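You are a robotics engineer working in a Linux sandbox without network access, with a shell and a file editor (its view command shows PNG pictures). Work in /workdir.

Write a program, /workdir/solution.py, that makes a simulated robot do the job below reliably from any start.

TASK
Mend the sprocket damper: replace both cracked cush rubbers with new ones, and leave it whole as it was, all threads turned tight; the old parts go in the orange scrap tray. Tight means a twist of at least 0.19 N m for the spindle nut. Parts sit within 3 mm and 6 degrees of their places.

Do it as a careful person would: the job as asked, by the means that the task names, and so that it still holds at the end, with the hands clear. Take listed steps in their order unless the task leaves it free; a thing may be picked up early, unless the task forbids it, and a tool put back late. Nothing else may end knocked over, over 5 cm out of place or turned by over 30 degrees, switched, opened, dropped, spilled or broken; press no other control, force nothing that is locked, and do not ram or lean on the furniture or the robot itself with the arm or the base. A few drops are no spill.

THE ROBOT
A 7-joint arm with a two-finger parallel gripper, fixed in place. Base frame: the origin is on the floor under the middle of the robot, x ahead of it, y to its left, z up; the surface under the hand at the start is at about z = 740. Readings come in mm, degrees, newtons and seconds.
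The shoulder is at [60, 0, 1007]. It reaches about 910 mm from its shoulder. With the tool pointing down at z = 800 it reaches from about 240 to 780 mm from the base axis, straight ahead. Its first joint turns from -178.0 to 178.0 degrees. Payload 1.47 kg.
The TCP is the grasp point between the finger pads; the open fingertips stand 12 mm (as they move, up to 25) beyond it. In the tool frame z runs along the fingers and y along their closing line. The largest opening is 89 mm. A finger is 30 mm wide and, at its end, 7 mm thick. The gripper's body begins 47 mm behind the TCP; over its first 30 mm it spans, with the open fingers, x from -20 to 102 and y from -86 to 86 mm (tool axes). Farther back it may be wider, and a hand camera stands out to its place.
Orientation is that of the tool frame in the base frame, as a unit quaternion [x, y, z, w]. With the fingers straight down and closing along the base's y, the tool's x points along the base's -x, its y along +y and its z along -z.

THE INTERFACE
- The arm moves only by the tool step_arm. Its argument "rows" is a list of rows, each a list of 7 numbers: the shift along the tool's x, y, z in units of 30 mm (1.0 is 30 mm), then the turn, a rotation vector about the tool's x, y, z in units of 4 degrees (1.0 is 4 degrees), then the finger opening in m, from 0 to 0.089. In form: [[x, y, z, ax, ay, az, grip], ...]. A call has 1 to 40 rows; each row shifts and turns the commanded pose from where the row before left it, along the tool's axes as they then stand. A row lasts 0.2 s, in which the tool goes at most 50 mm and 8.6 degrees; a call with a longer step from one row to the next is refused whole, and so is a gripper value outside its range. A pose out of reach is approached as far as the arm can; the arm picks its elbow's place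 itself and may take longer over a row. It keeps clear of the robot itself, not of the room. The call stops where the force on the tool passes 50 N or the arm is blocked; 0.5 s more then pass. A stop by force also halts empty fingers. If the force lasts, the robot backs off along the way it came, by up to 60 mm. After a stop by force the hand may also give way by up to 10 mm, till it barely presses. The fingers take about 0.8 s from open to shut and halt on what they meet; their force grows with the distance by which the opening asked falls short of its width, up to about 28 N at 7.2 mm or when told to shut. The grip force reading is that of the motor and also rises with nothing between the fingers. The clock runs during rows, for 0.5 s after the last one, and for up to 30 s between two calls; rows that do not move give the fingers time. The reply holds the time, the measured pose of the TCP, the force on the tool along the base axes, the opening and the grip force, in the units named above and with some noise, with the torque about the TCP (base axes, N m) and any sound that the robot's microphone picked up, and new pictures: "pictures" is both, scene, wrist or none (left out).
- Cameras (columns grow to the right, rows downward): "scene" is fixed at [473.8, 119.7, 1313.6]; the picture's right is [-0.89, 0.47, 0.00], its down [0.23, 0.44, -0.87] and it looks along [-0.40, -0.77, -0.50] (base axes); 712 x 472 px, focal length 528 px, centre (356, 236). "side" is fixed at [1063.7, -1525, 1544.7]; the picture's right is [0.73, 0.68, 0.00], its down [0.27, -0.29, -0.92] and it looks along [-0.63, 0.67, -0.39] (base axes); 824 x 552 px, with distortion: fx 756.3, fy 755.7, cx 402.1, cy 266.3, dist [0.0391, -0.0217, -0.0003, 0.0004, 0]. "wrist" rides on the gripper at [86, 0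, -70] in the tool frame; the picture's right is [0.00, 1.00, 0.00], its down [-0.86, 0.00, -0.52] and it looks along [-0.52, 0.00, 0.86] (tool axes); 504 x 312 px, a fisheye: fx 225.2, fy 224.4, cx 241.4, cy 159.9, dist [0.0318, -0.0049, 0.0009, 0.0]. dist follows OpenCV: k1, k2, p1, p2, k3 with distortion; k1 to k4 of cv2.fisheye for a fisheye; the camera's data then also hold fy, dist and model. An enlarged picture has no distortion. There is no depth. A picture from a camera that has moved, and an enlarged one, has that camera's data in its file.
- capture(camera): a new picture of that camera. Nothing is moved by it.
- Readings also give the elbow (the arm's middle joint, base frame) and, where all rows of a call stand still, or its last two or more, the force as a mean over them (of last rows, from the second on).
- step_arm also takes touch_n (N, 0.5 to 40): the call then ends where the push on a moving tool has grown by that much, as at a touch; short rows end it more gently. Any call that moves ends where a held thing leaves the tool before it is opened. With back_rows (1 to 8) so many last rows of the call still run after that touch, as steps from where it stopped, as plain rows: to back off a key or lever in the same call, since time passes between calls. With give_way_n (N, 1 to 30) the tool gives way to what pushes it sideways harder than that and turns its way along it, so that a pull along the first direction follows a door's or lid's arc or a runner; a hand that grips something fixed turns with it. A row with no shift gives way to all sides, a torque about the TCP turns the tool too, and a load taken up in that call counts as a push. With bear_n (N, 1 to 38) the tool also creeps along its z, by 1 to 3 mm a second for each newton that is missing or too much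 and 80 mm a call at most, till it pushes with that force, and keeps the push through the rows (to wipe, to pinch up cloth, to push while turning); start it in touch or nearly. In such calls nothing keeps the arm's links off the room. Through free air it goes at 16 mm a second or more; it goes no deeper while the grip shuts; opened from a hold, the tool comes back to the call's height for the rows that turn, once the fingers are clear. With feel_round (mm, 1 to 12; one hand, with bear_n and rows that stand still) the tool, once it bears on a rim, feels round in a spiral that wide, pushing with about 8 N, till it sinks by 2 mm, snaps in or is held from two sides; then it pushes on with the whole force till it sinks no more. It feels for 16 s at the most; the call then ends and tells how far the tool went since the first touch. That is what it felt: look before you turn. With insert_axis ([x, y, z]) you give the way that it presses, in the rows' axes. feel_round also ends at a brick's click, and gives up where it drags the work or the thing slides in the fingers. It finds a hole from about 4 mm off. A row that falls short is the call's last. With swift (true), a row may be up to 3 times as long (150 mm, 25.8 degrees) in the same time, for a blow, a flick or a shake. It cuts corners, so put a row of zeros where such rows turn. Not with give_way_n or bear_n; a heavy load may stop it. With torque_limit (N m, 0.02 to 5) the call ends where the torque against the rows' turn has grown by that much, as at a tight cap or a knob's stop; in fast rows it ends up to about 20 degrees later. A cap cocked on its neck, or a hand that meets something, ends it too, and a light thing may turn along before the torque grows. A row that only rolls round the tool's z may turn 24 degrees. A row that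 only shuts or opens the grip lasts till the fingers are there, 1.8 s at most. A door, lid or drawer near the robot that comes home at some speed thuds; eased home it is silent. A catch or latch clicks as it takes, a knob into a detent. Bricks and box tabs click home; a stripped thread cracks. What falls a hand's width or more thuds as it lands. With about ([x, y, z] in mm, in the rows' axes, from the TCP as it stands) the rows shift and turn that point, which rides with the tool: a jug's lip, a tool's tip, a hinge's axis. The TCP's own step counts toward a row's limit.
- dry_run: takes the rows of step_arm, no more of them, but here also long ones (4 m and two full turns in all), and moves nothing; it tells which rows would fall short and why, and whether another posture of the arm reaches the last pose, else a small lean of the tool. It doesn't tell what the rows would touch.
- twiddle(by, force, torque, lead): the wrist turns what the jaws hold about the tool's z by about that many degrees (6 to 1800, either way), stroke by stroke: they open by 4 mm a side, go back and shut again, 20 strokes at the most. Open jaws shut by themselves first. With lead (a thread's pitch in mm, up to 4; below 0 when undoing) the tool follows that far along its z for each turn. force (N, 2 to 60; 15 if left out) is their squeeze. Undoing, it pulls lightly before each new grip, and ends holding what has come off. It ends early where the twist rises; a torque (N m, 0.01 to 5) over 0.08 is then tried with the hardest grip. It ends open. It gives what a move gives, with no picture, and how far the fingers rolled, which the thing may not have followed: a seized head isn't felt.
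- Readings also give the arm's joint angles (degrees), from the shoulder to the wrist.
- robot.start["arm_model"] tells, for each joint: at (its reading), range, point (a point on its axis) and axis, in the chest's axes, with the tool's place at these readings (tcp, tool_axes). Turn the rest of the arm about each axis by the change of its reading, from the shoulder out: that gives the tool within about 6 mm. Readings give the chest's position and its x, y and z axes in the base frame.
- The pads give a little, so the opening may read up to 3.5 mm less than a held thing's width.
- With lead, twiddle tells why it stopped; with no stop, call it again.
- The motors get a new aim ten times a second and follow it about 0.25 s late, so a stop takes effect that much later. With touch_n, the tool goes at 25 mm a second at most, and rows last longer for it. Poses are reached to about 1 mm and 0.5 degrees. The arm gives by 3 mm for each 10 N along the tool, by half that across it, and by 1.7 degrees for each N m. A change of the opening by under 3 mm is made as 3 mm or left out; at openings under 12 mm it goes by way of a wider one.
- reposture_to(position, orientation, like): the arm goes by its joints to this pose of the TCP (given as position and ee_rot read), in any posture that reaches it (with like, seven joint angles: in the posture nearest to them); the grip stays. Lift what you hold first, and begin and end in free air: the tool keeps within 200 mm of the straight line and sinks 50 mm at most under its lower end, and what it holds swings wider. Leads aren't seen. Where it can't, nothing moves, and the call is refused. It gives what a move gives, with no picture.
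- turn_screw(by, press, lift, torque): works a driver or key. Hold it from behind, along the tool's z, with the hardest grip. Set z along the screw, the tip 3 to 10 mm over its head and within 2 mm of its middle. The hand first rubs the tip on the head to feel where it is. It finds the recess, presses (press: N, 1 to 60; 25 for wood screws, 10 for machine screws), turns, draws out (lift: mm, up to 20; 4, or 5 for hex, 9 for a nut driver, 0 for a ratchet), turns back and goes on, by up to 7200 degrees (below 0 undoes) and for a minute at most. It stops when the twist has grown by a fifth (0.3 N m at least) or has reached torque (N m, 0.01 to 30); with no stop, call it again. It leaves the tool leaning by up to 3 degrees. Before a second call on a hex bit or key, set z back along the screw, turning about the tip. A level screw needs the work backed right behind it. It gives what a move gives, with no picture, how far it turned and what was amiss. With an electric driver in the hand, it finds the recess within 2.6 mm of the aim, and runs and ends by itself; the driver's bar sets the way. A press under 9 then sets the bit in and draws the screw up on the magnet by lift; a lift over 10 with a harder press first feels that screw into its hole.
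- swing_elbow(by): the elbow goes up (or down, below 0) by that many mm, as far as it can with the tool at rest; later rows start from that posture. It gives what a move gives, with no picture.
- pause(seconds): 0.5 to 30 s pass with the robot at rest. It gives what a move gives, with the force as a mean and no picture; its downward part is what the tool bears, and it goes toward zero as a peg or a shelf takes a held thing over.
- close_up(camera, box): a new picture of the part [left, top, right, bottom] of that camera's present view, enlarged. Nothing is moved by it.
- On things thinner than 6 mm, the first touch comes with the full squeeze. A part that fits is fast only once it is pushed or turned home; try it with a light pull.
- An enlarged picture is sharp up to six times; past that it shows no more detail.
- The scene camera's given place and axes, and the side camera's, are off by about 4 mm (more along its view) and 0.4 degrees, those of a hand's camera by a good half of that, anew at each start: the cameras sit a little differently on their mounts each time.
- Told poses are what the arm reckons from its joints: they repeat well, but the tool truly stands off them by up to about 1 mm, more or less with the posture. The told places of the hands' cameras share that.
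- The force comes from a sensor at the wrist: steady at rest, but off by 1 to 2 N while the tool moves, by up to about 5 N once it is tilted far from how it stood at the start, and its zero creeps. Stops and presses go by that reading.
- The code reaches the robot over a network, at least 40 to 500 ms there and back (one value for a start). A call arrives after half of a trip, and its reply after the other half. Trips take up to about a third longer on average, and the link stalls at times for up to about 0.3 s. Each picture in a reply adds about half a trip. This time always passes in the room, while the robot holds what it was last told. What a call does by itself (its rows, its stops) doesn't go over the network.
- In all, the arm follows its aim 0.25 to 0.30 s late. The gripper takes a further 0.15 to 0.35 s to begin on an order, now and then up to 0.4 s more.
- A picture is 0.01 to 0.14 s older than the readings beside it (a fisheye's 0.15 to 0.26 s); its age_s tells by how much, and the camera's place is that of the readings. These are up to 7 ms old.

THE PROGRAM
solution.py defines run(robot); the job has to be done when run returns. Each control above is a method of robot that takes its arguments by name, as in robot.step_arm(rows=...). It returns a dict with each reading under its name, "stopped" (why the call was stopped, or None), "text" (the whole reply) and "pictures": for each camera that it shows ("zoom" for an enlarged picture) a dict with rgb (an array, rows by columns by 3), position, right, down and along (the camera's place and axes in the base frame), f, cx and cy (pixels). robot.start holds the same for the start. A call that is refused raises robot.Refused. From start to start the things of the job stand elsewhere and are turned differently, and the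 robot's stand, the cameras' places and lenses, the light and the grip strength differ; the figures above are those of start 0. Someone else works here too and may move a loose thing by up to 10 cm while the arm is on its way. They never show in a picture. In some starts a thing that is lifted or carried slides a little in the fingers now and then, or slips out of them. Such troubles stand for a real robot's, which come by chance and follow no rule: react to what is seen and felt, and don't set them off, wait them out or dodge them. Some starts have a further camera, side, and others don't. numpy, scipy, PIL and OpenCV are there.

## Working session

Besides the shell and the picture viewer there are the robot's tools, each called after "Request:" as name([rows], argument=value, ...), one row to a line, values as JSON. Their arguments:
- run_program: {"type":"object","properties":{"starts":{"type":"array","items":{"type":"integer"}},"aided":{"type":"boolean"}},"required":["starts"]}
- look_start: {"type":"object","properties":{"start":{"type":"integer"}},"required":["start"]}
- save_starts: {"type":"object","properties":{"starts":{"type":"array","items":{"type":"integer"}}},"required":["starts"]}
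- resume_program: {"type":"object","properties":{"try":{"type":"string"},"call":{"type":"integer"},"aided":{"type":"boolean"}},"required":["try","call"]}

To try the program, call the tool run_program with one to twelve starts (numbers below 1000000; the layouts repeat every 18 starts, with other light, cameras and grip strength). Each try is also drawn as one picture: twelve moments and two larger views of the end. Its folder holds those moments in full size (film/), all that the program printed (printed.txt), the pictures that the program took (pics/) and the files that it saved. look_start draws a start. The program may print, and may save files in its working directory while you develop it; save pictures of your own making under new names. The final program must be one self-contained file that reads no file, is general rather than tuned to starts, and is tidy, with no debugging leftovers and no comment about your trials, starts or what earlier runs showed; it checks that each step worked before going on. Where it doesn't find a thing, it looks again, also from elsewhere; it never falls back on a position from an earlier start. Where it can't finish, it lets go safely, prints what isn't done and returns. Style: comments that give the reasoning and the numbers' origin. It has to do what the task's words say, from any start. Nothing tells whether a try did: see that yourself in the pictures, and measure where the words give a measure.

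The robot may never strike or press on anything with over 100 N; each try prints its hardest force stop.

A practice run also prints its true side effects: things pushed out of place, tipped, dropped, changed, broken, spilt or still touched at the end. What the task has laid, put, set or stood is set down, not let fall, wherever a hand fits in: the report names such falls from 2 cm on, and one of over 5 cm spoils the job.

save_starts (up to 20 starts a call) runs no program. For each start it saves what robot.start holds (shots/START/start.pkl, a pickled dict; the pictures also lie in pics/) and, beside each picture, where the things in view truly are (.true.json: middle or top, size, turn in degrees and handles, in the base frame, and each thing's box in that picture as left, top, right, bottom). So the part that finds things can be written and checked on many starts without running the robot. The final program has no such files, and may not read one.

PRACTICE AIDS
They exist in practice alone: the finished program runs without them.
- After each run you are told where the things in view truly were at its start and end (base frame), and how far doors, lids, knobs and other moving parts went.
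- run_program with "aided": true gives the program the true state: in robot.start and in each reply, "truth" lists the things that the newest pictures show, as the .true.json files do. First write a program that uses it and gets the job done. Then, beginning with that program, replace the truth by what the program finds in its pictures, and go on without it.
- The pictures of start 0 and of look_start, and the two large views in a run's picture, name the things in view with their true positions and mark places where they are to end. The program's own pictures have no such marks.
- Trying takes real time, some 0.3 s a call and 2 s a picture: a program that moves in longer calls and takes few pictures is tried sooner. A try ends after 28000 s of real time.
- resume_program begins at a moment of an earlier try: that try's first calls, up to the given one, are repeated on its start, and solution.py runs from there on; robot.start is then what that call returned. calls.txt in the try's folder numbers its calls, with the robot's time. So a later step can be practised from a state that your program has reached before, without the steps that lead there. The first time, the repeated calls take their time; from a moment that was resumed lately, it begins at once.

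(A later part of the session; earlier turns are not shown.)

```bash
cd /workdir; cat src/e_eye.py src/f_bench.py
```

```text
# ------------------------------------------------------------------------------------------------
# The hand's camera

class Eye:
    def __init__(self, robot, arm):
        self.robot, self.arm = robot, arm
        self.lens = robot.start['pictures']['wrist']
        self.mount = np.zeros(6)
        first = View(self.lens)
        self.place = arm.rotation.T @ (first.origin - arm.position)
        self.axes = arm.rotation.T @ first.axes

    def wide(self):
        return View(self.robot.capture(camera='wrist')['pictures']['wrist'], self.mount)

    def close(self, point, radius):
        """An enlarged picture of a level disc. A box under 80 px would show no more detail."""
        right, down, along = (self.arm.rotation @ self.axes).T
        origin = self.arm.position + self.arm.rotation @ self.place
        view = View({**self.lens, 'position': origin, 'right': right, 'down': down, 'along': along}, self.mount)
        uv = view.project(point + at(radius * unit(np.arange(0, 360, 30)), 0))
        half = np.clip(np.ptp(uv, axis=0).max() / 2, 40, 130)
        middle = np.clip((uv.min(0) + uv.max(0)) / 2, half, np.array(view.rgb.shape[1::-1]) - half)
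        box = [float(v) for v in (*(middle - half), *(middle + half))]
        return View(self.robot.close_up(camera='wrist', box=box)['pictures']['zoom'], self.mount)

    def calibrate(self, targets):
        """Find how the camera truly sits, with the poses of targets (model, rough pose, pictures).

        It is off by some millimetres, more than the parts' play on the spindle. That error turns with
        the hand while the targets stand still, so pictures from several headings, of targets at
        different heights, separate the two."""
        poses = np.array([pose for _, pose, _ in targets], float)
        # The mount's shifts are a few mm and its turns a few tenths of a degree; the poses are free.
        stiffness = np.concatenate([[0.05] * 3, [3.0] * 3, np.full(3 * len(targets), 1e-3)])
        for sweep, reach in enumerate((1.0, 1.5, 1.0, 0.7)):
            slopes, misses, weights = [], [], []
            for k, (model, _, pictures) in enumerate(targets):
                for picture in pictures:
                    view, seen = View(picture, self.mount), poses[k]
                    if sweep == 0:
                        # At first each picture shows the target at a place of its own.
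                        seen, _ = search(view, model, seen[:2], seen[2], 10, 0.5, [seen[3]])
                    shift, weight = edges(view, model, seen, reach)
                    points, normals = placed(model, seen)
                    rays = view.rays(points + at(normals, 0) * shift[:, None])
                    points, normals = placed(model, poses[k])
                    mounts = self.mount + np.vstack([np.zeros(6), 0.01 * np.eye(6)])
                    miss = np.array([np.sum((View(picture, mount).drop(rays, points[:, 2]) - points[:, :2])
                                            * normals, 1) for mount in mounts])
                    slope = np.zeros((len(points), len(stiffness)))
                    slope[:, :6] = (miss[0] - miss[1:]).T / 0.01
                    slope[:, 6 + 3 * k:9 + 3 * k] = pose_slopes(model, poses[k])
                    slopes.append(slope)
                    misses.append(miss[0])
                    weights.append(weight)
            slopes, misses, weights = np.vstack(slopes), np.concatenate(misses), np.concatenate(weights)
            step = robust_step(slopes, misses, weights, stiffness, np.pad(-self.mount, (0, 3 * len(targets))))
            self.mount = self.mount + step[:6]
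            poses[:, [0, 1, 3]] += step[6:].reshape(-1, 3)
        # Edges are found to about 0.1 mm, so a far greater rest means that the models lie on other edges.
        if np.median(abs(misses - slopes @ step)[weights > 0.5]) > 0.35:
            self.mount = np.zeros(6)
            raise Trouble('the views of the damper do not agree')
        return poses


# ------------------------------------------------------------------------------------------------
# A map of the bench: where it is bare, what stands on it, and where there is room

class Bench:
    CELL = 4

    def __init__(self, views, plate, hub):
        self.plate, self.hub, self.z = plate, hub, plate[2]
        self.tray, self.parts, self.blocked = None, [], []
        self.xy = grid(hub, 480, self.CELL)
        plans = [view.sample(at(self.xy, self.z)) for view in views]
        # The bench's colour is the one that prevails just outside the plate's corners.
        near = (norm(self.xy - hub) > 125) & (norm(self.xy - hub) < 170)
        tints = np.vstack([tint(rgb)[near & seen] for rgb, seen in plans])
        self.tint = np.median(tints, 0)
        for _ in range(4):
            self.tint = np.median(tints[norm(tints - self.tint) < 0.1], 0)
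        self.bare = np.any([self.is_bare(cv2.blur(rgb, (3, 3))) & seen for rgb, seen in plans], 0)
        self.outline()

    def is_bare(self, rgb):
        return norm(tint(rgb) - self.tint) < 0.085

    def others(self, part):
        return [p for p in self.parts if p is not part and p.place not in ('hand', 'lost')]

    def outline(self):
        """Find the usable top round the damper: what is bare, or lies under a known thing.
        What bites into it is taken for something tall, as the leaflet is; past its edge is free air."""
        top = self.bare | (off_oblong(self.xy, self.plate, PLATE_SIDE, PLATE_SIDE) < 8)
        if self.tray is not None:
            top |= off_oblong(self.xy, self.tray, *TRAY_SIZE) < 9
        for part in self.others(None):
            top |= norm(self.xy - part.pose[:2]) < part.kind.radius + 8
        labels, _ = ndimage.label(ndimage.binary_closing(ndimage.binary_opening(top), iterations=2))
        top = labels == labels[len(top) // 2, len(top) // 2]
        corners = cv2.convexHull(np.argwhere(top)[:, ::-1].astype(np.int32))
        hull = cv2.fillConvexPoly(np.zeros(top.shape, np.uint8), corners, 1)
        distance = ndimage.distance_transform_edt
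        self.inside = self.CELL * (distance(top) - distance(~top))
        self.before_wall = self.inside + 1.2 * self.CELL * distance(hull == 0)

    def lookup(self, table, xy):
        cells = (xy - self.xy[0, 0]) / self.CELL
        return ndimage.map_coordinates(table, cells[:, ::-1].T, order=1, mode='nearest')

    def clearance(self, points, part, floor=-np.inf):
        """Distance of points from the known things other than part, below zero inside one.
        Things that don't rise above floor are left out."""
        xy, z = points[:, :2], points[:, 2]
        solids = [(off_oblong(xy, self.plate, PLATE_SIDE, PLATE_SIDE), self.z + PLATE_TOP),
                  (norm(xy - self.hub) - HUB_RADIUS, self.z + HUB_TOP),
                  (norm(xy - self.hub) - SPINDLE_RADIUS, self.z + SPINDLE_TOP),
                  (abs(off_oblong(xy, self.tray, *TRAY_SIZE)) - 2, self.z + TRAY_TOP)]
        for other in self.others(part):
            kind, beside, foot = other.kind, norm(xy - other.pose[:2]), other.pose[2]
            solids.append((beside - min(kind.radius, BOSS_RADIUS), foot + kind.height))
            if kind is CARRIER:
                solids.append((beside - kind.radius, foot + DISC_TOP))
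        return np.min([np.where((beside > 0) & (z > top), np.hypot(beside, z - top), np.maximum(beside, z - top))
                       for beside, top in solids if top > floor] + [np.full(len(z), 99)], 0)

    def room(self, points, part, floor=-np.inf):
        """The least clearance of the points, also from the leaflet, which leans back by over 30 degrees."""
        wall = 0.87 * self.lookup(self.before_wall, points[:, :2]) + 0.5 * (points[:, 2] - self.z) + 6
        return min(wall.min(), self.clearance(points, part, floor).min())

    def floors(self, part):
        """(middle, radius, height) of each raised level on which a fallen part can come to rest."""
        floors = [(self.hub, 110, self.z + PLATE_TOP), (self.tray[:2], 70, self.z + TRAY_FLOOR),
                  (self.hub, HUB_RADIUS, self.z + HUB_TOP), (self.hub, 10, self.z + THREAD_START)]
        if part.seat is not None:
            floors.append((part.seat[:2], 10, part.seat[2]))
        for other in self.others(part):
            floors.append((other.pose[:2], BOSS_RADIUS, other.pose[2] + other.kind.height))
            if other.kind is CARRIER:
                floors.append((other.pose[:2], CARRIER.radius, other.pose[2] + DISC_TOP))
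            elif other.kind is RUBBER and other.seat is not None and part.kind is CARRIER:
                floors.append((self.hub, 30, other.pose[2] + RUBBER.height))
        return floors

    def in_tray(self, part):
        return off_oblong(part.pose[:2], self.tray, *TRAY_SIZE) < -8 and part.middle[2] < self.z + TRAY_TOP

    def parking(self, part):
        """A free place for a part, with room for the open fingers, near the hub and within easy reach."""
        xy = self.xy
        taken = self.blocked + [(p.pose[:2], p.kind.radius + 15 * (p.kind is CARRIER))
                                for p in self.others(part) if p.place in ('bench', 'loose')]
        # The carrier needs the widest place, so that is kept free while the small parts are parked.
        taken += [(self.parking(p), CARRIER.radius + 15) for p in self.others(part)
                  if p.kind is CARRIER and p.place == 'hub']
        beside = np.min([off_oblong(xy, self.tray, *TRAY_SIZE), norm(xy - self.hub) - HUB_RADIUS]
                        + [norm(xy - spot) - radius for spot, radius in taken], 0)
        plate = off_oblong(xy, self.plate, PLATE_SIDE, PLATE_SIDE)
        if part.kind is CARRIER:
            # It stands on its pins, so its disc may overhang the low plate and the bench's edge.
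            slack = np.min([beside - 82, plate - 55, self.inside - 55, self.before_wall - 50], 0)
            score = np.minimum(slack, 30)
        else:
            slack = np.min([beside - 30, plate - 25, self.inside - 28], 0)
            score = np.minimum(slack, 25) + 0.15 * np.minimum(self.inside, 110)
        far = norm(xy - SHOULDER[:2])
        score += 3 * np.minimum(slack, 0) - 0.03 * norm(xy - self.hub) - 0.2 * np.maximum(far - 660, 0)
        score[(slack < -4) | (far > STRETCH - 10) | (norm(xy) < 300)] = -np.inf
        if score.max() == -np.inf:
            raise GiveUp(f'there is no free place for the {part.name}')
        return xy[np.unravel_index(score.argmax(), score.shape)]

    def stands(self, near):
        """Places to search from, in rings round near, as far as they lie over the bench and within reach."""
        spots = near + np.vstack([(0, 0), 130 * unit(np.arange(0, 360, 60)), 260 * unit(np.arange(15, 360, 30))])
        return spots[(self.lookup(self.inside, spots) > -30) & (norm(spots) > 290)
                     & (norm(spots - SHOULDER[:2]) < STRETCH + 50)]
```

```bash
cd /workdir; cat dev/src_v1/g_job.py
```

```text
NOMINAL_BENCH = 740
TRAVEL = 188
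LOOK = 75
STRADDLE = 21


class Part:
    def __init__(self, name, kind, pose, place, worn=False):
        self.name, self.kind, self.pose, self.place, self.worn = name, kind, np.array(pose, float), place, worn
        self.seat = self.pose.copy() if place == 'hub' else None


class Job:
    def __init__(self, robot):
        self.robot = robot
        self.arm = Arm(robot)
        self.eye = Eye(robot, self.arm)
        self.z = NOMINAL_BENCH
        self.parts = []
        self.blocked = []
        self.offset, self.tilt, self.twist = 25 * UP, LEVEL, 0.0

    # ---- moving the hand by the part that it holds or is about to take

    def plan_grip(self, kind):
        self.offset, self.tilt = (finger_reach(kind.width) + kind.tips) * UP, LEVEL

    def tool_pose(self, point, heading):
        lean = attitude(heading) @ self.tilt
        for _ in range(2):
            lean = reaching_lean(point - attitude(heading, lean) @ self.offset, lean)
        return point - attitude(heading, lean) @ self.offset, heading, lean

    def foot(self):
        return self.arm.position + self.arm.rotation @ self.offset

    def hand_to(self, point, heading=None, **options):
        if heading is None:
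            heading = heading_and_lean(self.arm.aim_rotation)[0]
        return self.arm.move(*self.tool_pose(point, heading), **options)

    def hand_up(self, height=TRAVEL, step=20):
        self.arm.rise(self.arm.position[2] + self.z + height - self.foot()[2], step)

    def travel(self, point, heading):
        if norm((point - self.foot())[:2]) > 12 or abs(self.arm.turn_to(point, heading)) > 12:
            self.hand_up()
            self.hand_to(at(point, max(point[2], self.z + TRAVEL)), heading, step=25)
        self.hand_to(point, heading, step=20, rest=1)

    def others(self, part):
        return [p for p in self.parts if p is not part and p.place in ('hub', 'bench', 'tray')]

    def best_heading(self, part, point, headings=None):
        if headings is None:
            headings = np.arange(0, 360, 5.0)
        on_axis = norm(point[:2] - self.hub) < 15
        hand = hand_points(part.kind.opening)
        options = []
        for heading in headings:
            if not self.arm.can_head(point, heading):
                continue
            position, _, lean = self.tool_pose(point, heading)
            points = position + hand @ attitude(heading, lean).T
            room = 20 if on_axis else self.bench.clearance(points, self.tray, self.others(part)).min()
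            askew = abs(lean[:2] @ unit(heading))
            roll = abs(self.arm.roll_at(point, heading))
            options.append((min(room, 20) - 3 * askew - 0.01 * abs(self.arm.turn_to(point, heading))
                            - 0.1 * max(roll - 145, 0), heading, room))
        _, heading, room = max(options)
        self.room = room
        return heading

    def grip_headings(self, part):
        flats = part.kind.flats
        return part.pose[3] + 90 + np.arange(0, 360, flats) if flats else None

    # ---- finding things

    def find_hub(self):
        guesses = [g for picture in self.robot.start['pictures'].values() for g in hub_guesses(View(picture), self.z)]
        high = self.z + 320
        self.arm.rise(high)
        for stand in (None, 0, -45, 45, -90, 90):
            if stand is not None:
                self.arm.move(at(SHOULDER[:2] + 480 * unit(stand), high + 60), stand, rest=1)
                guesses = hub_guesses(self.eye.wide(), self.z)
            for pose, score in sorted(guesses, key=lambda g: -g[1])[:2]:
                if score < 0.28:
                    break
                self.arm.move(at(pose, high), azimuth(pose) - np.copysign(135, self.arm.roll), rest=1)
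                view = self.eye.close(pose[:3], 120)
                pose, score = search(view, CARRIER.rims, pose[:2], pose[2], 60, 1, CARRIER.yaws)
                if score > 0.45:
                    return fit([view], DISC_RIMS, pose)
        raise GiveUp('the damper was not found')

    def touch_down(self, xy, expected, margin=6):
        reach = finger_reach(self.arm.opening)
        self.arm.move(at(xy, expected + reach + margin), step=5, touch=3)
        if not self.arm.move(at(xy, expected + reach - margin), step=1.5, touch=2):
            return -np.inf
        return self.arm.position[2] - reach

    def survey(self):
        arm, eye = self.arm, self.eye
        carrier = self.find_hub()
        xy = carrier[:2]
        arm.opening = 0
        arm.move(at(xy, self.z + TIP_HEIGHT + 50), step=20)
        tip = self.touch_down(xy, self.z + TIP_HEIGHT, 8)
        arm.rise(self.z + 240)
        if abs(tip - TIP_HEIGHT - self.z) > 15:
            raise GiveUp('the spindle is not where it was seen')
        self.z = carrier[2] = tip - TIP_HEIGHT
        carrier[2] += CARRIER.seat
        arm.opening = 89
        wide, whole, top = [], [], []
        for roll in np.copysign(1, arm.roll) * np.array([135, 45, -45, -135]):
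            arm.move(at(xy, self.z + 270), azimuth(xy) - roll, rest=2)
            wide.append(eye.wide().picture)
            whole.append(eye.close(at(xy, self.z + 30), 115).picture)
            top.append(eye.close(at(xy, self.z + 160), 35).picture)

        def best(pictures, model, z, yaws):
            return max((search(View(p), model, xy, z, 10, 0.7, yaws) for p in pictures), key=lambda s: s[1])[0]

        (plate, carrier, nut, tip), misfit = eye.calibrate([
            (PLATE_RIMS, best(whole, PLATE_RIMS, self.z, np.arange(0, 90, 1.5)), whole),
            (DISC_RIMS, carrier, whole),
            (NUT.rims, best(top, NUT.rims, self.z + NUT.seat, NUT.yaws), top),
            (TIP_RIM, [*xy, tip, 0], top)])
        self.misfit = misfit
        self.hub = (2 * nut[:2] + tip[:2] + carrier[:2]) / 4
        self.stack = [Part(name, kind, [*self.hub, self.z + kind.seat, yaw], 'hub') for name, kind, yaw in (
            ('nut', NUT, nut[3]), ('washer', WASHER, 0), ('spacer', SPACER, 0), ('carrier', CARRIER, carrier[3]))]
        views = [View(picture, eye.mount) for picture in wide]
        self.bench = Bench(views, plate)
        self.tray = max((tray_in(view, self.hub, self.z, 420) for view in views), key=lambda s: s[1])[0]
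        self.parts = list(self.stack)
        self.spares = []
        found = [s for view in views for s in sightings(view, RUBBER.rims, self.hub, self.z, 400, 1.5, count=12)
                 if s[1] > 0.45 and self.looks_right(view, Part('', RUBBER, s[0], 'bench'), s[0])]
        for pose, _ in sorted(found, key=lambda s: -s[1]):
            if len(self.spares) < 2 and all(norm((pose - p.pose)[:2]) > 25 for p in self.spares):
                self.spares.append(Part('new rubber', RUBBER, pose, 'bench'))
        self.parts += self.spares
        self.bench.outline(self.tray, self.spares)

    def looks_right(self, view, part, pose):
        kind = part.kind
        around = ring_colours(view, pose, [kind.radius + 8, kind.radius + 14], 0)
        bare = self.bench.is_bare(around)
        if abs(pose[2] - self.z) < 3 and bare.mean() < 0.25:
            return False
        if kind is RUBBER and not part.worn and bare.any():
            top = ring_colours(view, pose, [9, 11, 13], kind.height)
            return np.median(top) < 0.75 * np.median(around[bare]) and not self.bench.is_bare(top).mean() > 0.6
        return True

    def sight(self, part, centre, z, half, view=None):
        kind = part.kind
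        view = view or self.eye.close(at(centre, z + kind.height / 2), half + kind.radius + 10)
        step = 0.5 if half <= 30 and kind is not CARRIER else 1.0
        for pose, score in sightings(view, kind.rims, centre, z, half, step, kind.yaws):
            self.score = score
            if score < 0.45:
                break
            taken = any(norm((pose - p.pose)[:2]) < 15 and abs(pose[2] - p.pose[2]) < 3 for p in self.others(part))
            if not taken and self.looks_right(view, part, pose):
                pose = fit([view], DISC_RIMS if kind is CARRIER else kind.rims, pose)
                if kind.period:
                    pose[3] = part.pose[3] + wrap(pose[3] - part.pose[3], kind.period)
                return pose
        return None

    def hunt(self, part):
        near = part.pose[:2]
        self.arm.opening = 89
        for turn in (0, 120, -120):
            heading = azimuth(near) + turn
            self.travel(at(near, self.z + 220), heading)
            if part.seat is not None and norm(near - part.seat[:2]) < 30:
                pose = self.sight(part, part.seat[:2], part.seat[2], 3)
                if pose is not None:
                    part.pose, part.place = pose, 'hub'
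                    return
            for spot in [(0, 0), (-110, 0), (0, 130), (0, -130), (-130, 130), (-130, -130)]:
                pose = self.sight(part, near + turned(spot, heading), self.z, 80)
                if pose is not None:
                    part.pose, part.place = pose, 'bench'
                    return
        raise GiveUp(f'the {part.name} was not found')

    def inspect_rubbers(self):
        carrier = self.stack[-1]
        cups = [np.array([*(self.hub + CUP_RING * unit(carrier.seat[3] + a)), self.z + RUBBER.seat, 0]) for a in FIFTHS]
        self.arm.opening = 89
        self.plan_grip(NUT)
        views = []
        for roll in np.copysign(1, self.arm.roll) * np.array([120, 0, -120]):
            self.travel(at(self.hub, self.z + 215), azimuth(self.hub) - roll)
            views.append(self.eye.close(at(self.hub, self.z + 85), 75))
        tops = np.array([[np.percentile(ring_colours(view, cup, [8.5, 10, 11.5], 26).mean(1), [3, 50]) for cup in cups]
                         for view in views])
        self.tops = tops
        pale = np.median(tops[..., 1], 0)
        order = np.argsort(-pale)
        if pale[order[1]] < 1.25 * pale[order[2]]:
            raise GiveUp('the cracked rubbers cannot be told from the sound ones')
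        rubbers = [Part('cracked rubber' if k in order[:2] else 'sound rubber', RUBBER, cup, 'hub', k in order[:2])
                   for k, cup in enumerate(cups)]
        self.parts += rubbers
        return [rubber for rubber in rubbers if rubber.worn]

    # ---- taking hold

    def close_on(self, part):
        kind = part.kind
        self.arm.jaws(0)
        if abs(self.arm.gap - kind.width) > 3:
            gap = self.arm.gap
            self.arm.jaws(kind.opening)
            raise Trouble(f'the fingers shut to {gap} mm, not on the {part.name}')
        self.arm.holding = True
        self.offset = self.arm.rotation.T @ (part.pose[:3] - self.arm.position)
        self.tilt = attitude(self.arm.heading).T @ heading_and_lean(self.arm.aim_rotation)[1]
        self.twist = part.pose[3] - self.arm.heading
        part.place = 'hand'

    def reach_round(self, part, heading):
        kind = part.kind
        point = part.pose[:3]
        top = kind.height if part.place != 'hub' or kind is RUBBER else max(kind.height, 12)
        self.arm.settle(*self.tool_pose(point + (top - kind.tips + 6) * UP, heading), step=15)
        if kind is WASHER and part.place != 'hub':
            if self.hand_to(point - 6 * UP, step=2, touch=2) and self.foot()[2] < point[2] + 0.5:
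                return
            raise Trouble('the fingers did not come down beside the washer')
        if self.hand_to(point - (kind is WASHER) * UP, step=4, touch=4, rest=1):
            raise Trouble(f'the fingers met something at the {part.name}')

    def take_off(self, part):
        self.plan_grip(part.kind)
        heading = self.best_heading(part, part.pose[:3], self.grip_headings(part))
        self.arm.opening = part.kind.opening
        self.travel(part.pose[:3] + 45 * UP, heading)
        self.reach_round(part, heading)
        self.close_on(part)
        if part.kind is NUT:
            self.unscrew(part)
        self.hand_up(self.foot()[2] - self.z + 30, step=3)
        self.hand_up(step=10)

    def unscrew(self, nut):
        self.arm.holding = False
        for _ in range(6):
            self.arm.twiddle(by=-720, lead=-1.5, torque=0.6)
            if self.arm.stopped:
                break
        if not self.arm.holding:
            raise Trouble(f'the nut did not come off: {self.arm.stopped}')
        self.twist = 30

    def pick_up(self, part):
        self.plan_grip(part.kind)
        for _ in range(5):
            headings = self.grip_headings(part)
            if part.kind is CARRIER:
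                headings = [h for h in headings if abs(self.arm.roll_at(self.hub, h + part.seat[3] - part.pose[3])) < 150]
            heading = self.best_heading(part, part.pose[:3], headings)
            self.arm.opening = part.kind.opening
            self.travel(part.pose[:3] + LOOK * UP, heading)
            pose = self.sight(part, part.pose[:2], part.pose[2], 20)
            if pose is None:
                self.hunt(part)
                if part.place == 'hub':
                    return self.take_off(part)
                continue
            shift, part.pose = norm((pose - part.pose)[:2]), pose
            if shift < 8:
                break
        else:
            raise Trouble(f'the {part.name} is not seen in one place')
        if part.kind.flats:
            heading += wrap(part.pose[3] + 90 - heading, part.kind.flats)
        self.reach_round(part, heading)
        self.close_on(part)
        self.hand_up(self.foot()[2] - self.z + 20, step=6)
        self.hand_up()

    # ---- putting down and fitting

    def let_go(self, part, place):
        part.pose = np.array([*self.foot(), self.arm.heading + self.twist])
        part.place = place
        self.arm.jaws(part.kind.opening)
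        self.hand_up(part.pose[2] - self.z + part.kind.height - part.kind.tips + 8, step=6)

    def set_down(self, part, xy, floor, place):
        self.travel(at(xy, floor + 40), self.best_heading(part, at(xy, floor)))
        self.look_in_hand(part)
        force = 4 if part.kind is CARRIER else 2
        touched = (self.hand_to(at(xy, floor + 4), step=5, touch=force + 1)
                   or self.hand_to(at(xy, floor - 10), step=1.5, touch=force))
        if not touched or self.foot()[2] > floor + 9:
            self.blocked.append((xy, 30))
            raise Trouble(f'the {part.name} did not come to rest on a flat place')
        self.let_go(part, place)
        part.pose[2] = floor
        self.plan_grip(part.kind)
        self.hand_to(part.pose[:3] + LOOK * UP, step=20, rest=1)
        pose = self.sight(part, xy, floor, 20)
        if pose is not None:
            part.pose = pose

    def look_in_hand(self, part):
        pass

    def park(self, part):
        loose = [p for p in self.others(part) if p.place == 'bench']
        taken = list(self.blocked)
        if part.kind is not CARRIER and self.stack[-1].place == 'hub':
            taken.append((self.bench.parking(CARRIER, self.tray, loose, taken), CARRIER.radius + 15))
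        self.set_down(part, self.bench.parking(part.kind, self.tray, loose, taken), self.z, 'bench')

    def scrap(self, part):
        for _ in range(3):
            self.travel(at(self.tray, self.z + TRAVEL), azimuth(self.tray))
            tray, score = tray_in(self.eye.wide(), self.tray[:2], self.z, 250)
            self.score = score
            if score > 0.5:
                shift, self.tray = norm((tray - self.tray)[:2]), tray
                if shift < 15:
                    break
        spots = self.tray[:2] + turned([(x, y) for x in (-32, -26, 26, 32) for y in (-20, -10, 0, 10, 20)], self.tray[3])
        inside = [p.pose[:2] for p in self.others(part) if p.place == 'tray']

        def merit(spot):
            return (min([norm(spot - xy) for xy in inside] + [52]) - 0.3 * norm(spot - self.tray[:2])
                    - 0.3 * max(norm(spot - SHOULDER[:2]) - 700, 0))

        self.set_down(part, max(spots, key=merit), self.z + TRAY_FLOOR, 'tray')

    def slip_on(self, part, mouth, depth):
        seat = part.seat
        headings = None
        if part.kind is CARRIER:
            heading = seat[3] - self.twist
            headings = [heading] if self.arm.can_head(seat, heading) else heading + FIFTHS
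        heading = self.best_heading(part, seat[:3], headings)
        self.travel(at(seat, mouth + 15), heading)
        self.look_in_hand(part)
        for spiral in (3, 5):
            self.hand_to(at(seat, mouth + 3), step=3, touch=3)
            self.arm.settle(*self.tool_pose(at(seat, mouth + 3), heading))
            self.arm.feel_in(part.kind.push, spiral)
            if self.foot()[2] < depth:
                return
            self.hand_to(at(self.foot(), mouth + 15), step=5)
        raise Trouble(f'the {part.name} did not go on')

    def press_home(self, part, force):
        kind = part.kind
        top = part.seat[2] + kind.height
        self.arm.jaws(0 if kind is RUBBER else STRADDLE)
        self.plan_grip(kind)
        felt = self.touch_down(part.seat[:2], top, 4)
        self.felt = [felt - top]
        if felt > -np.inf:
            self.arm.press(force)
            felt = self.touch_down(part.seat[:2], top, 3)
        self.felt.append(felt - top)
        self.hand_up()
        if abs(felt - top) > 1.5:
            raise Trouble(f'the {part.name} is not home')
        part.pose = part.seat.copy()

    def fit_rubber(self, part):
        if norm(self.tilt) > 3:
            self.park(part)
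            self.pick_up(part)
        self.slip_on(part, part.seat[2] + 11, part.seat[2] + 7)
        self.let_go(part, 'hub')
        self.press_home(part, 37)

    def fit_ring(self, part):
        mouth = self.z + TIP_HEIGHT - (22 if part.kind is CARRIER else 0)
        self.slip_on(part, mouth, part.seat[2] + 6)
        self.let_go(part, 'hub')
        self.press_home(part, 20 if part.kind is CARRIER else 5)

    def fit_nut(self, nut):
        tip = self.z + TIP_HEIGHT
        self.slip_on(nut, tip, tip - 7)
        self.arm.holding = False
        nut.place = 'hub'
        for _ in range(5):
            self.arm.twiddle(by=720, lead=1.5, torque=0.35)
            if self.arm.stopped:
                break
        self.arm.jaws(NUT.opening)
        self.hand_up()

    def carry(self, part, deliver):
        for _ in range(6):
            try:
                if part.place == 'lost':
                    self.hunt(part)
                if part.place == 'hub':
                    self.take_off(part)
                elif part.place != 'hand':
                    self.pick_up(part)
                return deliver(part)
            except Trouble as trouble:
                print(f'{part.name}: {trouble}')
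                if part.place == 'hand' and not self.arm.holding:
                    part.place, part.pose = 'lost', np.array([*self.foot(), self.arm.heading + self.twist])
                    self.arm.jaws(part.kind.opening)
                self.hand_up(step=10)
        raise GiveUp(f'the {part.name} could not be brought to its place')

    def mend(self):
        self.survey()
        for part in self.stack:
            self.carry(part, self.park)
        cracked = self.inspect_rubbers()
        for part in cracked:
            self.carry(part, self.scrap)
        for part, old in zip(self.spares, cracked):
            part.seat = old.seat
            self.carry(part, self.fit_rubber)
        for part in self.stack[:0:-1]:
            self.carry(part, self.fit_ring)
        self.carry(self.stack[0], self.fit_nut)


def run(robot):
    try:
        Job(robot).mend()
    except (GiveUp, Trouble) as trouble:
        print(f'Not done: {trouble}')
```

```bash
cd /workdir; cat dev/spy.py dev/build.sh dev/lib.py dev/h3.py dev/e13.py
```

```text
# ---------------- dev logging ----------------
import pickle, traceback, functools
np.set_printoptions(precision=1, suppress=True, linewidth=200)
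_LOG = open('log.txt', 'w'); _DATA = []
def L(*a): print(*a, file=_LOG, flush=True)
class Spy:
    def __init__(s, robot): s.r = robot; s.start = robot.start; s.truth = robot.start.get('truth', []); s.t = 0; s.n = 0; s.Refused = robot.Refused
    def __getattr__(s, name):
        def call(**kw):
            r = getattr(s.r, name)(**kw); s.n += 1
            if 'truth' in r: s.truth = r['truth']
            if 't' in r:
                s.t = r['t']; s.last = r
                opts = {k: v for k, v in kw.items() if k != 'rows'}
                extra = ' | '.join(x for x in r['text'].split('\n') if not x.startswith('stopped') and x.split(':')[0] not in ('t','position','ee_rot','ft_force','wrist_torque','finger_gap','gripper_force','joint angles','elbow','chest position','chest axes','stopped','mean force',"joints allow a turn about the tool's z of"))
                L('      #%d t%.0f' % (s.n, s.t), name[:4], len(kw.get('rows', [])), opts or '', r['position'], 'F', r['ft_force'], 'gap', r['finger_gap'], r['gripper_force'], 'q7', r['joint angles'][6], 'ez %d' % r['elbow'][2], (r['stopped'] or '').replace('stopped in ', '').replace('the force on the tool changed by as much as was asked; the commanded pose', 'TOUCH')[:60], extra.replace('stopped','')[:160])
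            return r
        return call
_NAMES = {'nut': 'spindle nut', 'washer': 'spindle washer', 'spacer': 'wheel spacer', 'carrier': 'sprocket carrier', 'new rubber': 'black cush', 'cracked rubber': 'cracked cush'}
def _true(job, name, near):
    T = [t for t in job.robot.truth if _NAMES.get(name, name) in t['name'] and 'centre' in t]
    return min(T, key=lambda t: norm(np.array(t['centre']) - near)) if T else None
def _wrap(name, after=None):
    f = getattr(Job, name)
    @functools.wraps(f)
    def g(self, *a, **k):
        if name not in ('best_heading', 'sight', 'look_in_hand'): L('>', name, *[x.name for x in a if isinstance(x, Part)], '#%d t%.0f' % (self.robot.n, self.robot.t))
        r = f(self, *a, **k)
        if after: after(self, r, *a)
        return r
    setattr(Job, name, g)
def _survey(j, r):
    t = _true(j, 'carrier', at(j.hub, 840))
    L('  SURVEY z %.1f' % j.z, 'mount', j.eye.mount.round(2), 'misfit %.2f' % j.misfit, 'hub', j.hub, t and j.hub - t['centre'][:2], 'tray', j.tray, 'spares', [p.pose[:2] for p in j.spares])
def _sight(j, r, part, centre, z, half, *a):
    t = _true(j, part.name, at(centre if r is None else r, z))
    L('  SIGHT', part.name, 'half', half, 'score %.2f' % j.score, 'none' if r is None else r, 'true', t and (t['centre'], t['yaw'], t['tilt']), 'err', t and r is not None and (r[:2] - t['centre'][:2]))
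_close = Eye.close
def _cl(self, *a):
    self.lastview = v = _close(self, *a); return v
Eye.close = _cl
def _sight2(j, r, part, centre, z, half, *a):
    _sight(j, r, part, centre, z, half)
    _DATA.append(dict(tag='sight', name=part.name, centre=np.array(centre), z=z, half=half, pic=j.eye.lastview.picture, mount=j.eye.mount, truth=j.robot.truth, found=r, tint=j.bench.tint, n=j.robot.n))
def _inhand(j, r, part):
    k = part.kind; mid = j.arm.position + j.arm.rotation @ (j.offset - k.height / 2 * UP)
    v = j.eye.close(mid, k.radius + 12); t = _true(j, part.name, mid)
    if t:
        d = j.arm.rotation.T @ (np.array(t['centre']) - mid)
        L('  INHAND', part.name, 'd', d, 'tilt', t['tilt'], 'dyaw %.0f' % wrap(t['yaw'] + 90 * (k is CARRIER) - j.arm.heading - j.twist, k.period or 1), 'BIG' if norm(d) > 2.8 + 2 * (k is CARRIER) or t['tilt'] > 3 else '')
    _DATA.append(dict(tag='hand', name=part.name, pic=v.picture, mount=j.eye.mount, truth=t, position=j.arm.position, rotation=j.arm.rotation, offset=j.offset, tilt=j.tilt, twist=j.twist, n=j.robot.n))
for _n in 'take_off pick_up park scrap fit_rubber fit_ring fit_nut hunt'.split(): _wrap(_n)
_wrap('survey', _survey); _wrap('sight', _sight2); _wrap('look_in_hand', _inhand)
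_wrap('best_heading', lambda j, r, *a: L('  HEAD %.0f room %.0f' % (r, j.room), a[1]))
_wrap('inspect_rubbers', lambda j, r: L('  RUBBERS', np.median(j.tops, 0).T.round(0).tolist(), [(p.pose[:2], _true(j, 'cracked rubber', p.pose[:3])['centre']) for p in r] if j.robot.truth else ''))
_wrap('press_home', lambda j, r, *a: L('  FELT', a[0].name, np.array(j.felt)))
_run = run
_print = print
def print(*a, **k):
    if 'file' not in k: L('!!', *a)
    _print(*a, **k)
def run(robot):
    try: _run(Spy(robot))
    except Exception: L(traceback.format_exc()); _print(traceback.format_exc()[-600:])
    finally:
        for d in _DATA: d['pic'] = {**d['pic'], 'rgb': cv2.imencode('.jpg', d['pic']['rgb'], [cv2.IMWRITE_JPEG_QUALITY, 97])[1]}
        pickle.dump(_DATA, open('data.pkl', 'wb'))
cd /workdir; if [ "$1" = final ]; then cat src/*.py > solution.py; else cat src/*.py dev/spy.py > solution.py; fi; python -m py_compile solution.py && wc -l solution.py
import glob,pickle,sys,time,json,os
for _f in sorted(glob.glob('/workdir/src/*.py')): exec(compile(open(_f).read(),_f,'exec'))
np.set_printoptions(precision=2,suppress=True,linewidth=170)
def tr(r,name): return [t for t in r['truth'] if name in t['name']]
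def save(im,f='/workdir/pics/m.png'): cv2.imwrite(f,np.clip(im,0,255).astype(np.uint8)[...,::-1])
def tile(ims,cols):
    H=max(i.shape[0] for i in ims); W=max(i.shape[1] for i in ims)
    ims=[np.pad(i,((0,H-i.shape[0]),(0,W-i.shape[1]),(0,0))) for i in ims]
    ims+= [ims[0]*0]*(-len(ims)%cols)
    return np.vstack([np.hstack(ims[k:k+cols]) for k in range(0,len(ims),cols)])
SURV=[19,20,22,24,27,28,29,31,33,35]
def surv(s): return pickle.load(open(f'/workdir/runs/013_start{s}/survey.pkl','rb'))

def data(run):
    D=pickle.load(open(f'/workdir/runs/{run}/data.pkl','rb'))
    for d in D: d['pic']['rgb']=cv2.imdecode(d['pic']['rgb'],1)
    return D
exec(open('/workdir/dev/lib.py').read())
K={'nut':NUT,'washer':WASHER,'spacer':SPACER,'carrier':CARRIER,'new rubber':RUBBER,'cracked rubber':RUBBER}
print([len(k.attitudes) for k in K.values()])
def draw(v,kind,m,r,size=45):
    p,_,_=kind.solid.contour(v,m,r); c=v.project(m); s=norm(v.project(m+[size/2,0,0])-c)*2
    sc=240/s; M=np.array([[sc,0,120-sc*c[0]],[0,sc,120-sc*c[1]]]); im=cv2.warpAffine(v.rgb,M,(240,240),flags=cv2.INTER_CUBIC)
    for u in v.project(p): cv2.circle(im,tuple(np.round((u-c)*sc+120).astype(int).tolist()),1,(255,0,0),-1)
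    return im
if __name__=='__main__':
  ims=[]
  cases=[]
  for run in ('023_start2','023_start8'):
    for d in data(run):
        if d['tag']=='far' and 'rubber' not in d['name']: cases.append((d,d['spot'],d['c'],d['hub']))
  for run,name,tn,hub in (('020_start12','nut','spindle nut',(492,-329)),('019_start6','washer','spindle washer',(585,230))):
    k=0
    for d in data(run):
        t=[t for t in d['truth'] if tn in t['name']] if d['tag']=='sight' and d['name']==name and d['half']==80 else []
        if t and t[0]['tilt'] and norm(d['centre'][:2]-t[0]['centre'][:2])<90 and k<4: k+=1; cases.append((d,d['centre'][:2],np.array(t[0]['centre']),np.array(hub)))
  groups={}
  for d,spot,c,hub in cases: groups.setdefault(tuple(c),[]).append((d,spot,c,hub))
  for g in groups.values():
    if len(g)>3: g=[g[0],g[1],g[3]]
    d,spot,c,hub=g[0]; V=[View(x[0]['pic'],x[0]['mount']) for x in g]; kind=K[d['name']]; t0=time.time(); G=[]
    for tile_ in grid(spot,70,70).reshape(-1,2):
        for h in (0,6,105,126,146):
            if h>6 and norm(tile_-hub)>(120 if h==105 else 70): continue
            G+=[g for g in tumbled(V,kind,tile_,740+h,36) if (norm(g[1][:2]-hub)>80 if h<7 else norm(g[1][:2]-hub)<80)]
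    G.sort(key=lambda g:-g[0]); R=[]
    for sc,m,r in G[:8]:
        m,r=kind.solid.fit(V,m,r,(2,1.5,1,1)); R.append((np.mean([kind.solid.agreement(v,m,r) for v in V]),sc,m,r))
    R.sort(key=lambda g:-g[0])
    print(d['name'],c,'%.1fs'%(time.time()-t0),' | '.join('%.2f/%.2f e%.0f t%.0f'%(a,sc,norm(m-c),np.degrees(np.arccos(r[2,2]))) for a,sc,m,r in R[:6]))
    ims+=[draw(v,kind,*R[0][2:]) for v in V]
  save(tile(ims,6))

def _mend(j):
    rng = np.random.default_rng(int(abs(j.arm.position[0]) * 10 + j.robot.start['pictures']['wrist']['rgb'][50, 50, 0]))
    j.survey()
    def drop(part):
        while True:
            xy = j.hub + rng.uniform(-1, 1, 2) * (70 if rng.random() < 0.4 else 200)
            if j.bench.lookup(j.bench.inside, xy[None])[0] > 90 and 330 < norm(xy) < 640: break
        lean = at(unit(rng.uniform(0, 360)) * rng.uniform(10, 40) * (0.1 if part.name == 'new rubber' else 1), 0)
        j.travel(at(xy, j.z + TRAVEL + 10), azimuth(xy) + rng.uniform(-90, 90))
        try: j.arm.move(j.arm.position + 10 * UP, lean=lean)
        except Trouble: pass
        j.arm.jaws(89); part.place = 'gone'
        j.plan_grip(NUT)
        j.travel(at(xy, j.z + 230), azimuth(xy)); j.eye.close(at(xy, 760), 300)
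        t = _true(j, part.name, at(xy, 760))
        if t is None: L('  DROP', part.name, 'unseen'); return
        c = np.array(t['centre'])
        L('  DROP', part.name, xy, '->', c, t['tilt'], 'off hub', norm(c[:2] - j.hub))
        for turn in (0, 120, -120):
            try:
                spot = c[:2] + rng.uniform(-60, 60, 2)
                j.travel(at(spot, j.z + 220), azimuth(spot) + turn)
                far = j.eye.close(at(spot, j.z + 30), 110)
                j.travel(at(c, j.z + 190), azimuth(c) + turn)
                near = j.eye.close(c, 40)
            except Trouble as e: L('!!', e); continue
            for tag, v in (('far', far), ('near', near)):
                _DATA.append(dict(tag=tag, name=part.name, pic=v.picture, mount=j.eye.mount, truth=_true(j, part.name, c), all=j.robot.truth, spot=spot, z=j.z, hub=j.hub, tint=j.bench.tint, c=c))
    for part in j.stack[:3]: j.carry(part, drop)
    j.carry(j.stack[3], j.park)
    for part in j.inspect_rubbers() + j.spares: j.carry(part, drop)
Job.mend = _mend
```

```bash
cd /workdir; grep -h "twid" runs/020_start9/log.txt | cut -c1-420; echo; grep -h "left the" runs/0{19,20}_start*/log.txt | cut -c1-260 | head -30; ls runs/020_start9; tail -12 runs/020_start9/calls.txt | cut -c1-600
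```

```text
      #28 t94 twid 0 {'by': -720, 'lead': -1.5, 'torque': 0.6} [70.5, 583.9, 917.6] F [-0.2, 0.2, -0.1] gap 37.3 0.1 q7 -47.8 ez 1242  fingers rolled: -720.0 | strokes: 5
      #29 t159 twid 0 {'by': -720, 'lead': -1.5, 'torque': 0.6} [71.2, 583.8, 920.6] F [-0.4, -0.2, 0.1] gap 37.3 0.1 q7 -48.3 ez 1242  fingers rolled: -720.0 | strokes: 6
      #30 t225 twid 0 {'by': -720, 'lead': -1.5, 'torque': 0.6} [70.9, 584.1, 923.8] F [-0.3, 0.1, -0.1] gap 37.3 0.0 q7 -49.3 ez 1242  fingers rolled: -720.0 | strokes: 6
      #31 t234 twid 0 {'by': -720, 'lead': -1.5, 'torque': 0.6} [71.0, 583.4, 929.7] F [-0.3, 0.1, -0.7] gap 23.9 23.0 q7 -160.3 ez 1219 it has come off its thread and is still held fingers rolled: -120.0 | strokes: 2
      #319 t768 twid 0 {'by': 720, 'lead': 1.5, 'torque': 0.35} [70.2, 584.4, 917.1] F [0.4, -0.6, -0.4] gap 37.3 0.0 q7 57.4 ez 1245  fingers rolled: 720.0 | strokes: 5
      #320 t821 twid 0 {'by': 720, 'lead': 1.5, 'torque': 0.35} [69.9, 584.4, 915.3] F [0.3, -1.0, -0.2] gap 37.3 0.0 q7 57.7 ez 1246  fingers rolled: 720.0 | strokes: 6
      #321 t880 twid 0 {'by': 720, 'lead': 1.5, 'torque': 0.35} [70.2, 584.4, 912.4] F [0.2, -0.9, -0.3] gap 36.4 0.0 q7 56.9 ez 1245 the twist at the wrist rose to the torque asked for fingers rolled: 674.0 | strokes: 7

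      #32 t255 step 27  [591.5, -419.3, 955.1] F [-0.1, 0.2, 0.1] gap 0.0 21.1 q7 37.3 ez 1169 row 27: the held thing left the tool; the commanded pose is  heard: thud
      #254 t685 step 9  [561.3, -161.1, 899.3] F [-0.2, -0.1, 0.5] gap 0.0 22.6 q7 24.4 ez 1276 row 6: the held thing left the tool; the commanded pose is n 
      #213 t550 step 4  [542.1, 412.4, 818.4] F [0.3, 0.1, -0.3] gap 7.1 0.1 q7 137.7 ez 1190 row 4: the held thing left the tool; the commanded pose is n 
      #281 t680 step 6  [586.2, 231.0, 952.0] F [-0.1, -0.1, 0.0] gap 23.7 0.5 q7 64.0 ez 1253 row 6: the held thing left the tool; the commanded pose is n 
      #289 t727 step 4  [584.0, -430.8, 788.4] F [0.7, 0.2, -0.3] gap 0.0 22.4 q7 35.3 ez 1117 row 4: the held thing left the tool; the commanded pose is n 
      #302 t752 step 9  [583.7, -430.5, 892.8] F [1.3, 0.0, -0.6] gap 0.0 22.4 q7 38.2 ez 1152 row 6: the held thing left the tool; the commanded pose is n 
      #88 t327 step 8 {'touch_n': 5} [440.7, 509.8, 837.9] F [-0.2, 0.0, -0.1] gap 0.0 18.6 q7 -93.7 ez 1186 row 1: the held thing left the tool; the commanded pose is n 
      #242 t610 step 3  [485.0, 331.3, 891.4] F [0.2, 0.2, 2.8] gap 14.7 1.1 q7 -45.7 ez 1267 row 2: the held thing left the tool; the commanded pose is n 
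!! carrier: stopped in row 2: the held thing left the tool; the commanded pose is now the measured one
      #249 t625 step 9  [484.6, 330.0, 939.2] F [-0.3, 0.8, 0.0] gap 27.3 1.8 q7 -47.3 ez 1277 row 4: the held thing left the tool; the commanded pose is n 
      #334 t783 step 4  [352.7, 226.0, 788.1] F [-0.1, 0.4, -0.4] gap 0.0 20.2 q7 38.5 ez 1297 row 4: the held thing left the tool; the commanded pose is n 
      #261 t667 step 9  [178.8, -456.0, 895.6] F [0.1, 0.0, 0.0] gap 0.0 18.0 q7 138.2 ez 1292 row 6: the held thing left the tool; the commanded pose is n heard: thud
      #260 t614 step 4  [603.7, 148.9, 870.8] F [-0.1, -0.3, -0.5] gap 0.0 19.9 q7 -93.1 ez 1251 row 4: the held thing left the tool; the commanded pose is n 
      #67 t297 step 4  [491.4, -399.8, 955.1] F [0.3, 0.4, -0.5] gap 0.0 22.9 q7 -123.0 ez 1254 row 4: the held thing left the tool; the commanded pose is n 
      #36 t243 step 9  [246.7, 664.6, 903.7] F [0.3, 0.2, 0.6] gap 0.0 17.8 q7 -4.3 ez 1160 row 3: the held thing left the tool; the commanded pose is n heard: thud
      #86 t320 step 10  [435.9, 480.9, 903.4] F [-0.1, 0.0, 0.2] gap 37.2 0.1 q7 -128.4 ez 1210 row 10: the held thing left the tool; the commanded pose is  
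      #258 t627 step 4  [299.6, 404.1, 788.5] F [0.0, -0.3, 0.1] gap 0.0 20.6 q7 80.6 ez 1271 row 4: the held thing left the tool; the commanded pose is n 
      #271 t650 step 9  [298.0, 409.7, 884.4] F [0.2, -0.2, 0.2] gap 0.0 22.9 q7 -82.6 ez 1292 row 6: the held thing left the tool; the commanded pose is n 
calls.txt
data.pkl
film
film.png
log.txt
pics
printed.txt
solution.py
312 703.9 s step_arm
313 704.0 s close_up
314 705.8 s step_arm
315 706.9 s step_arm
316 708.0 s step_arm
317 709.1 s step_arm
318 727.3 s step_arm
319 768.5 s twiddle
320 820.6 s twiddle
321 879.9 s twiddle
322 881.4 s step_arm
323 882.7 s step_arm
```

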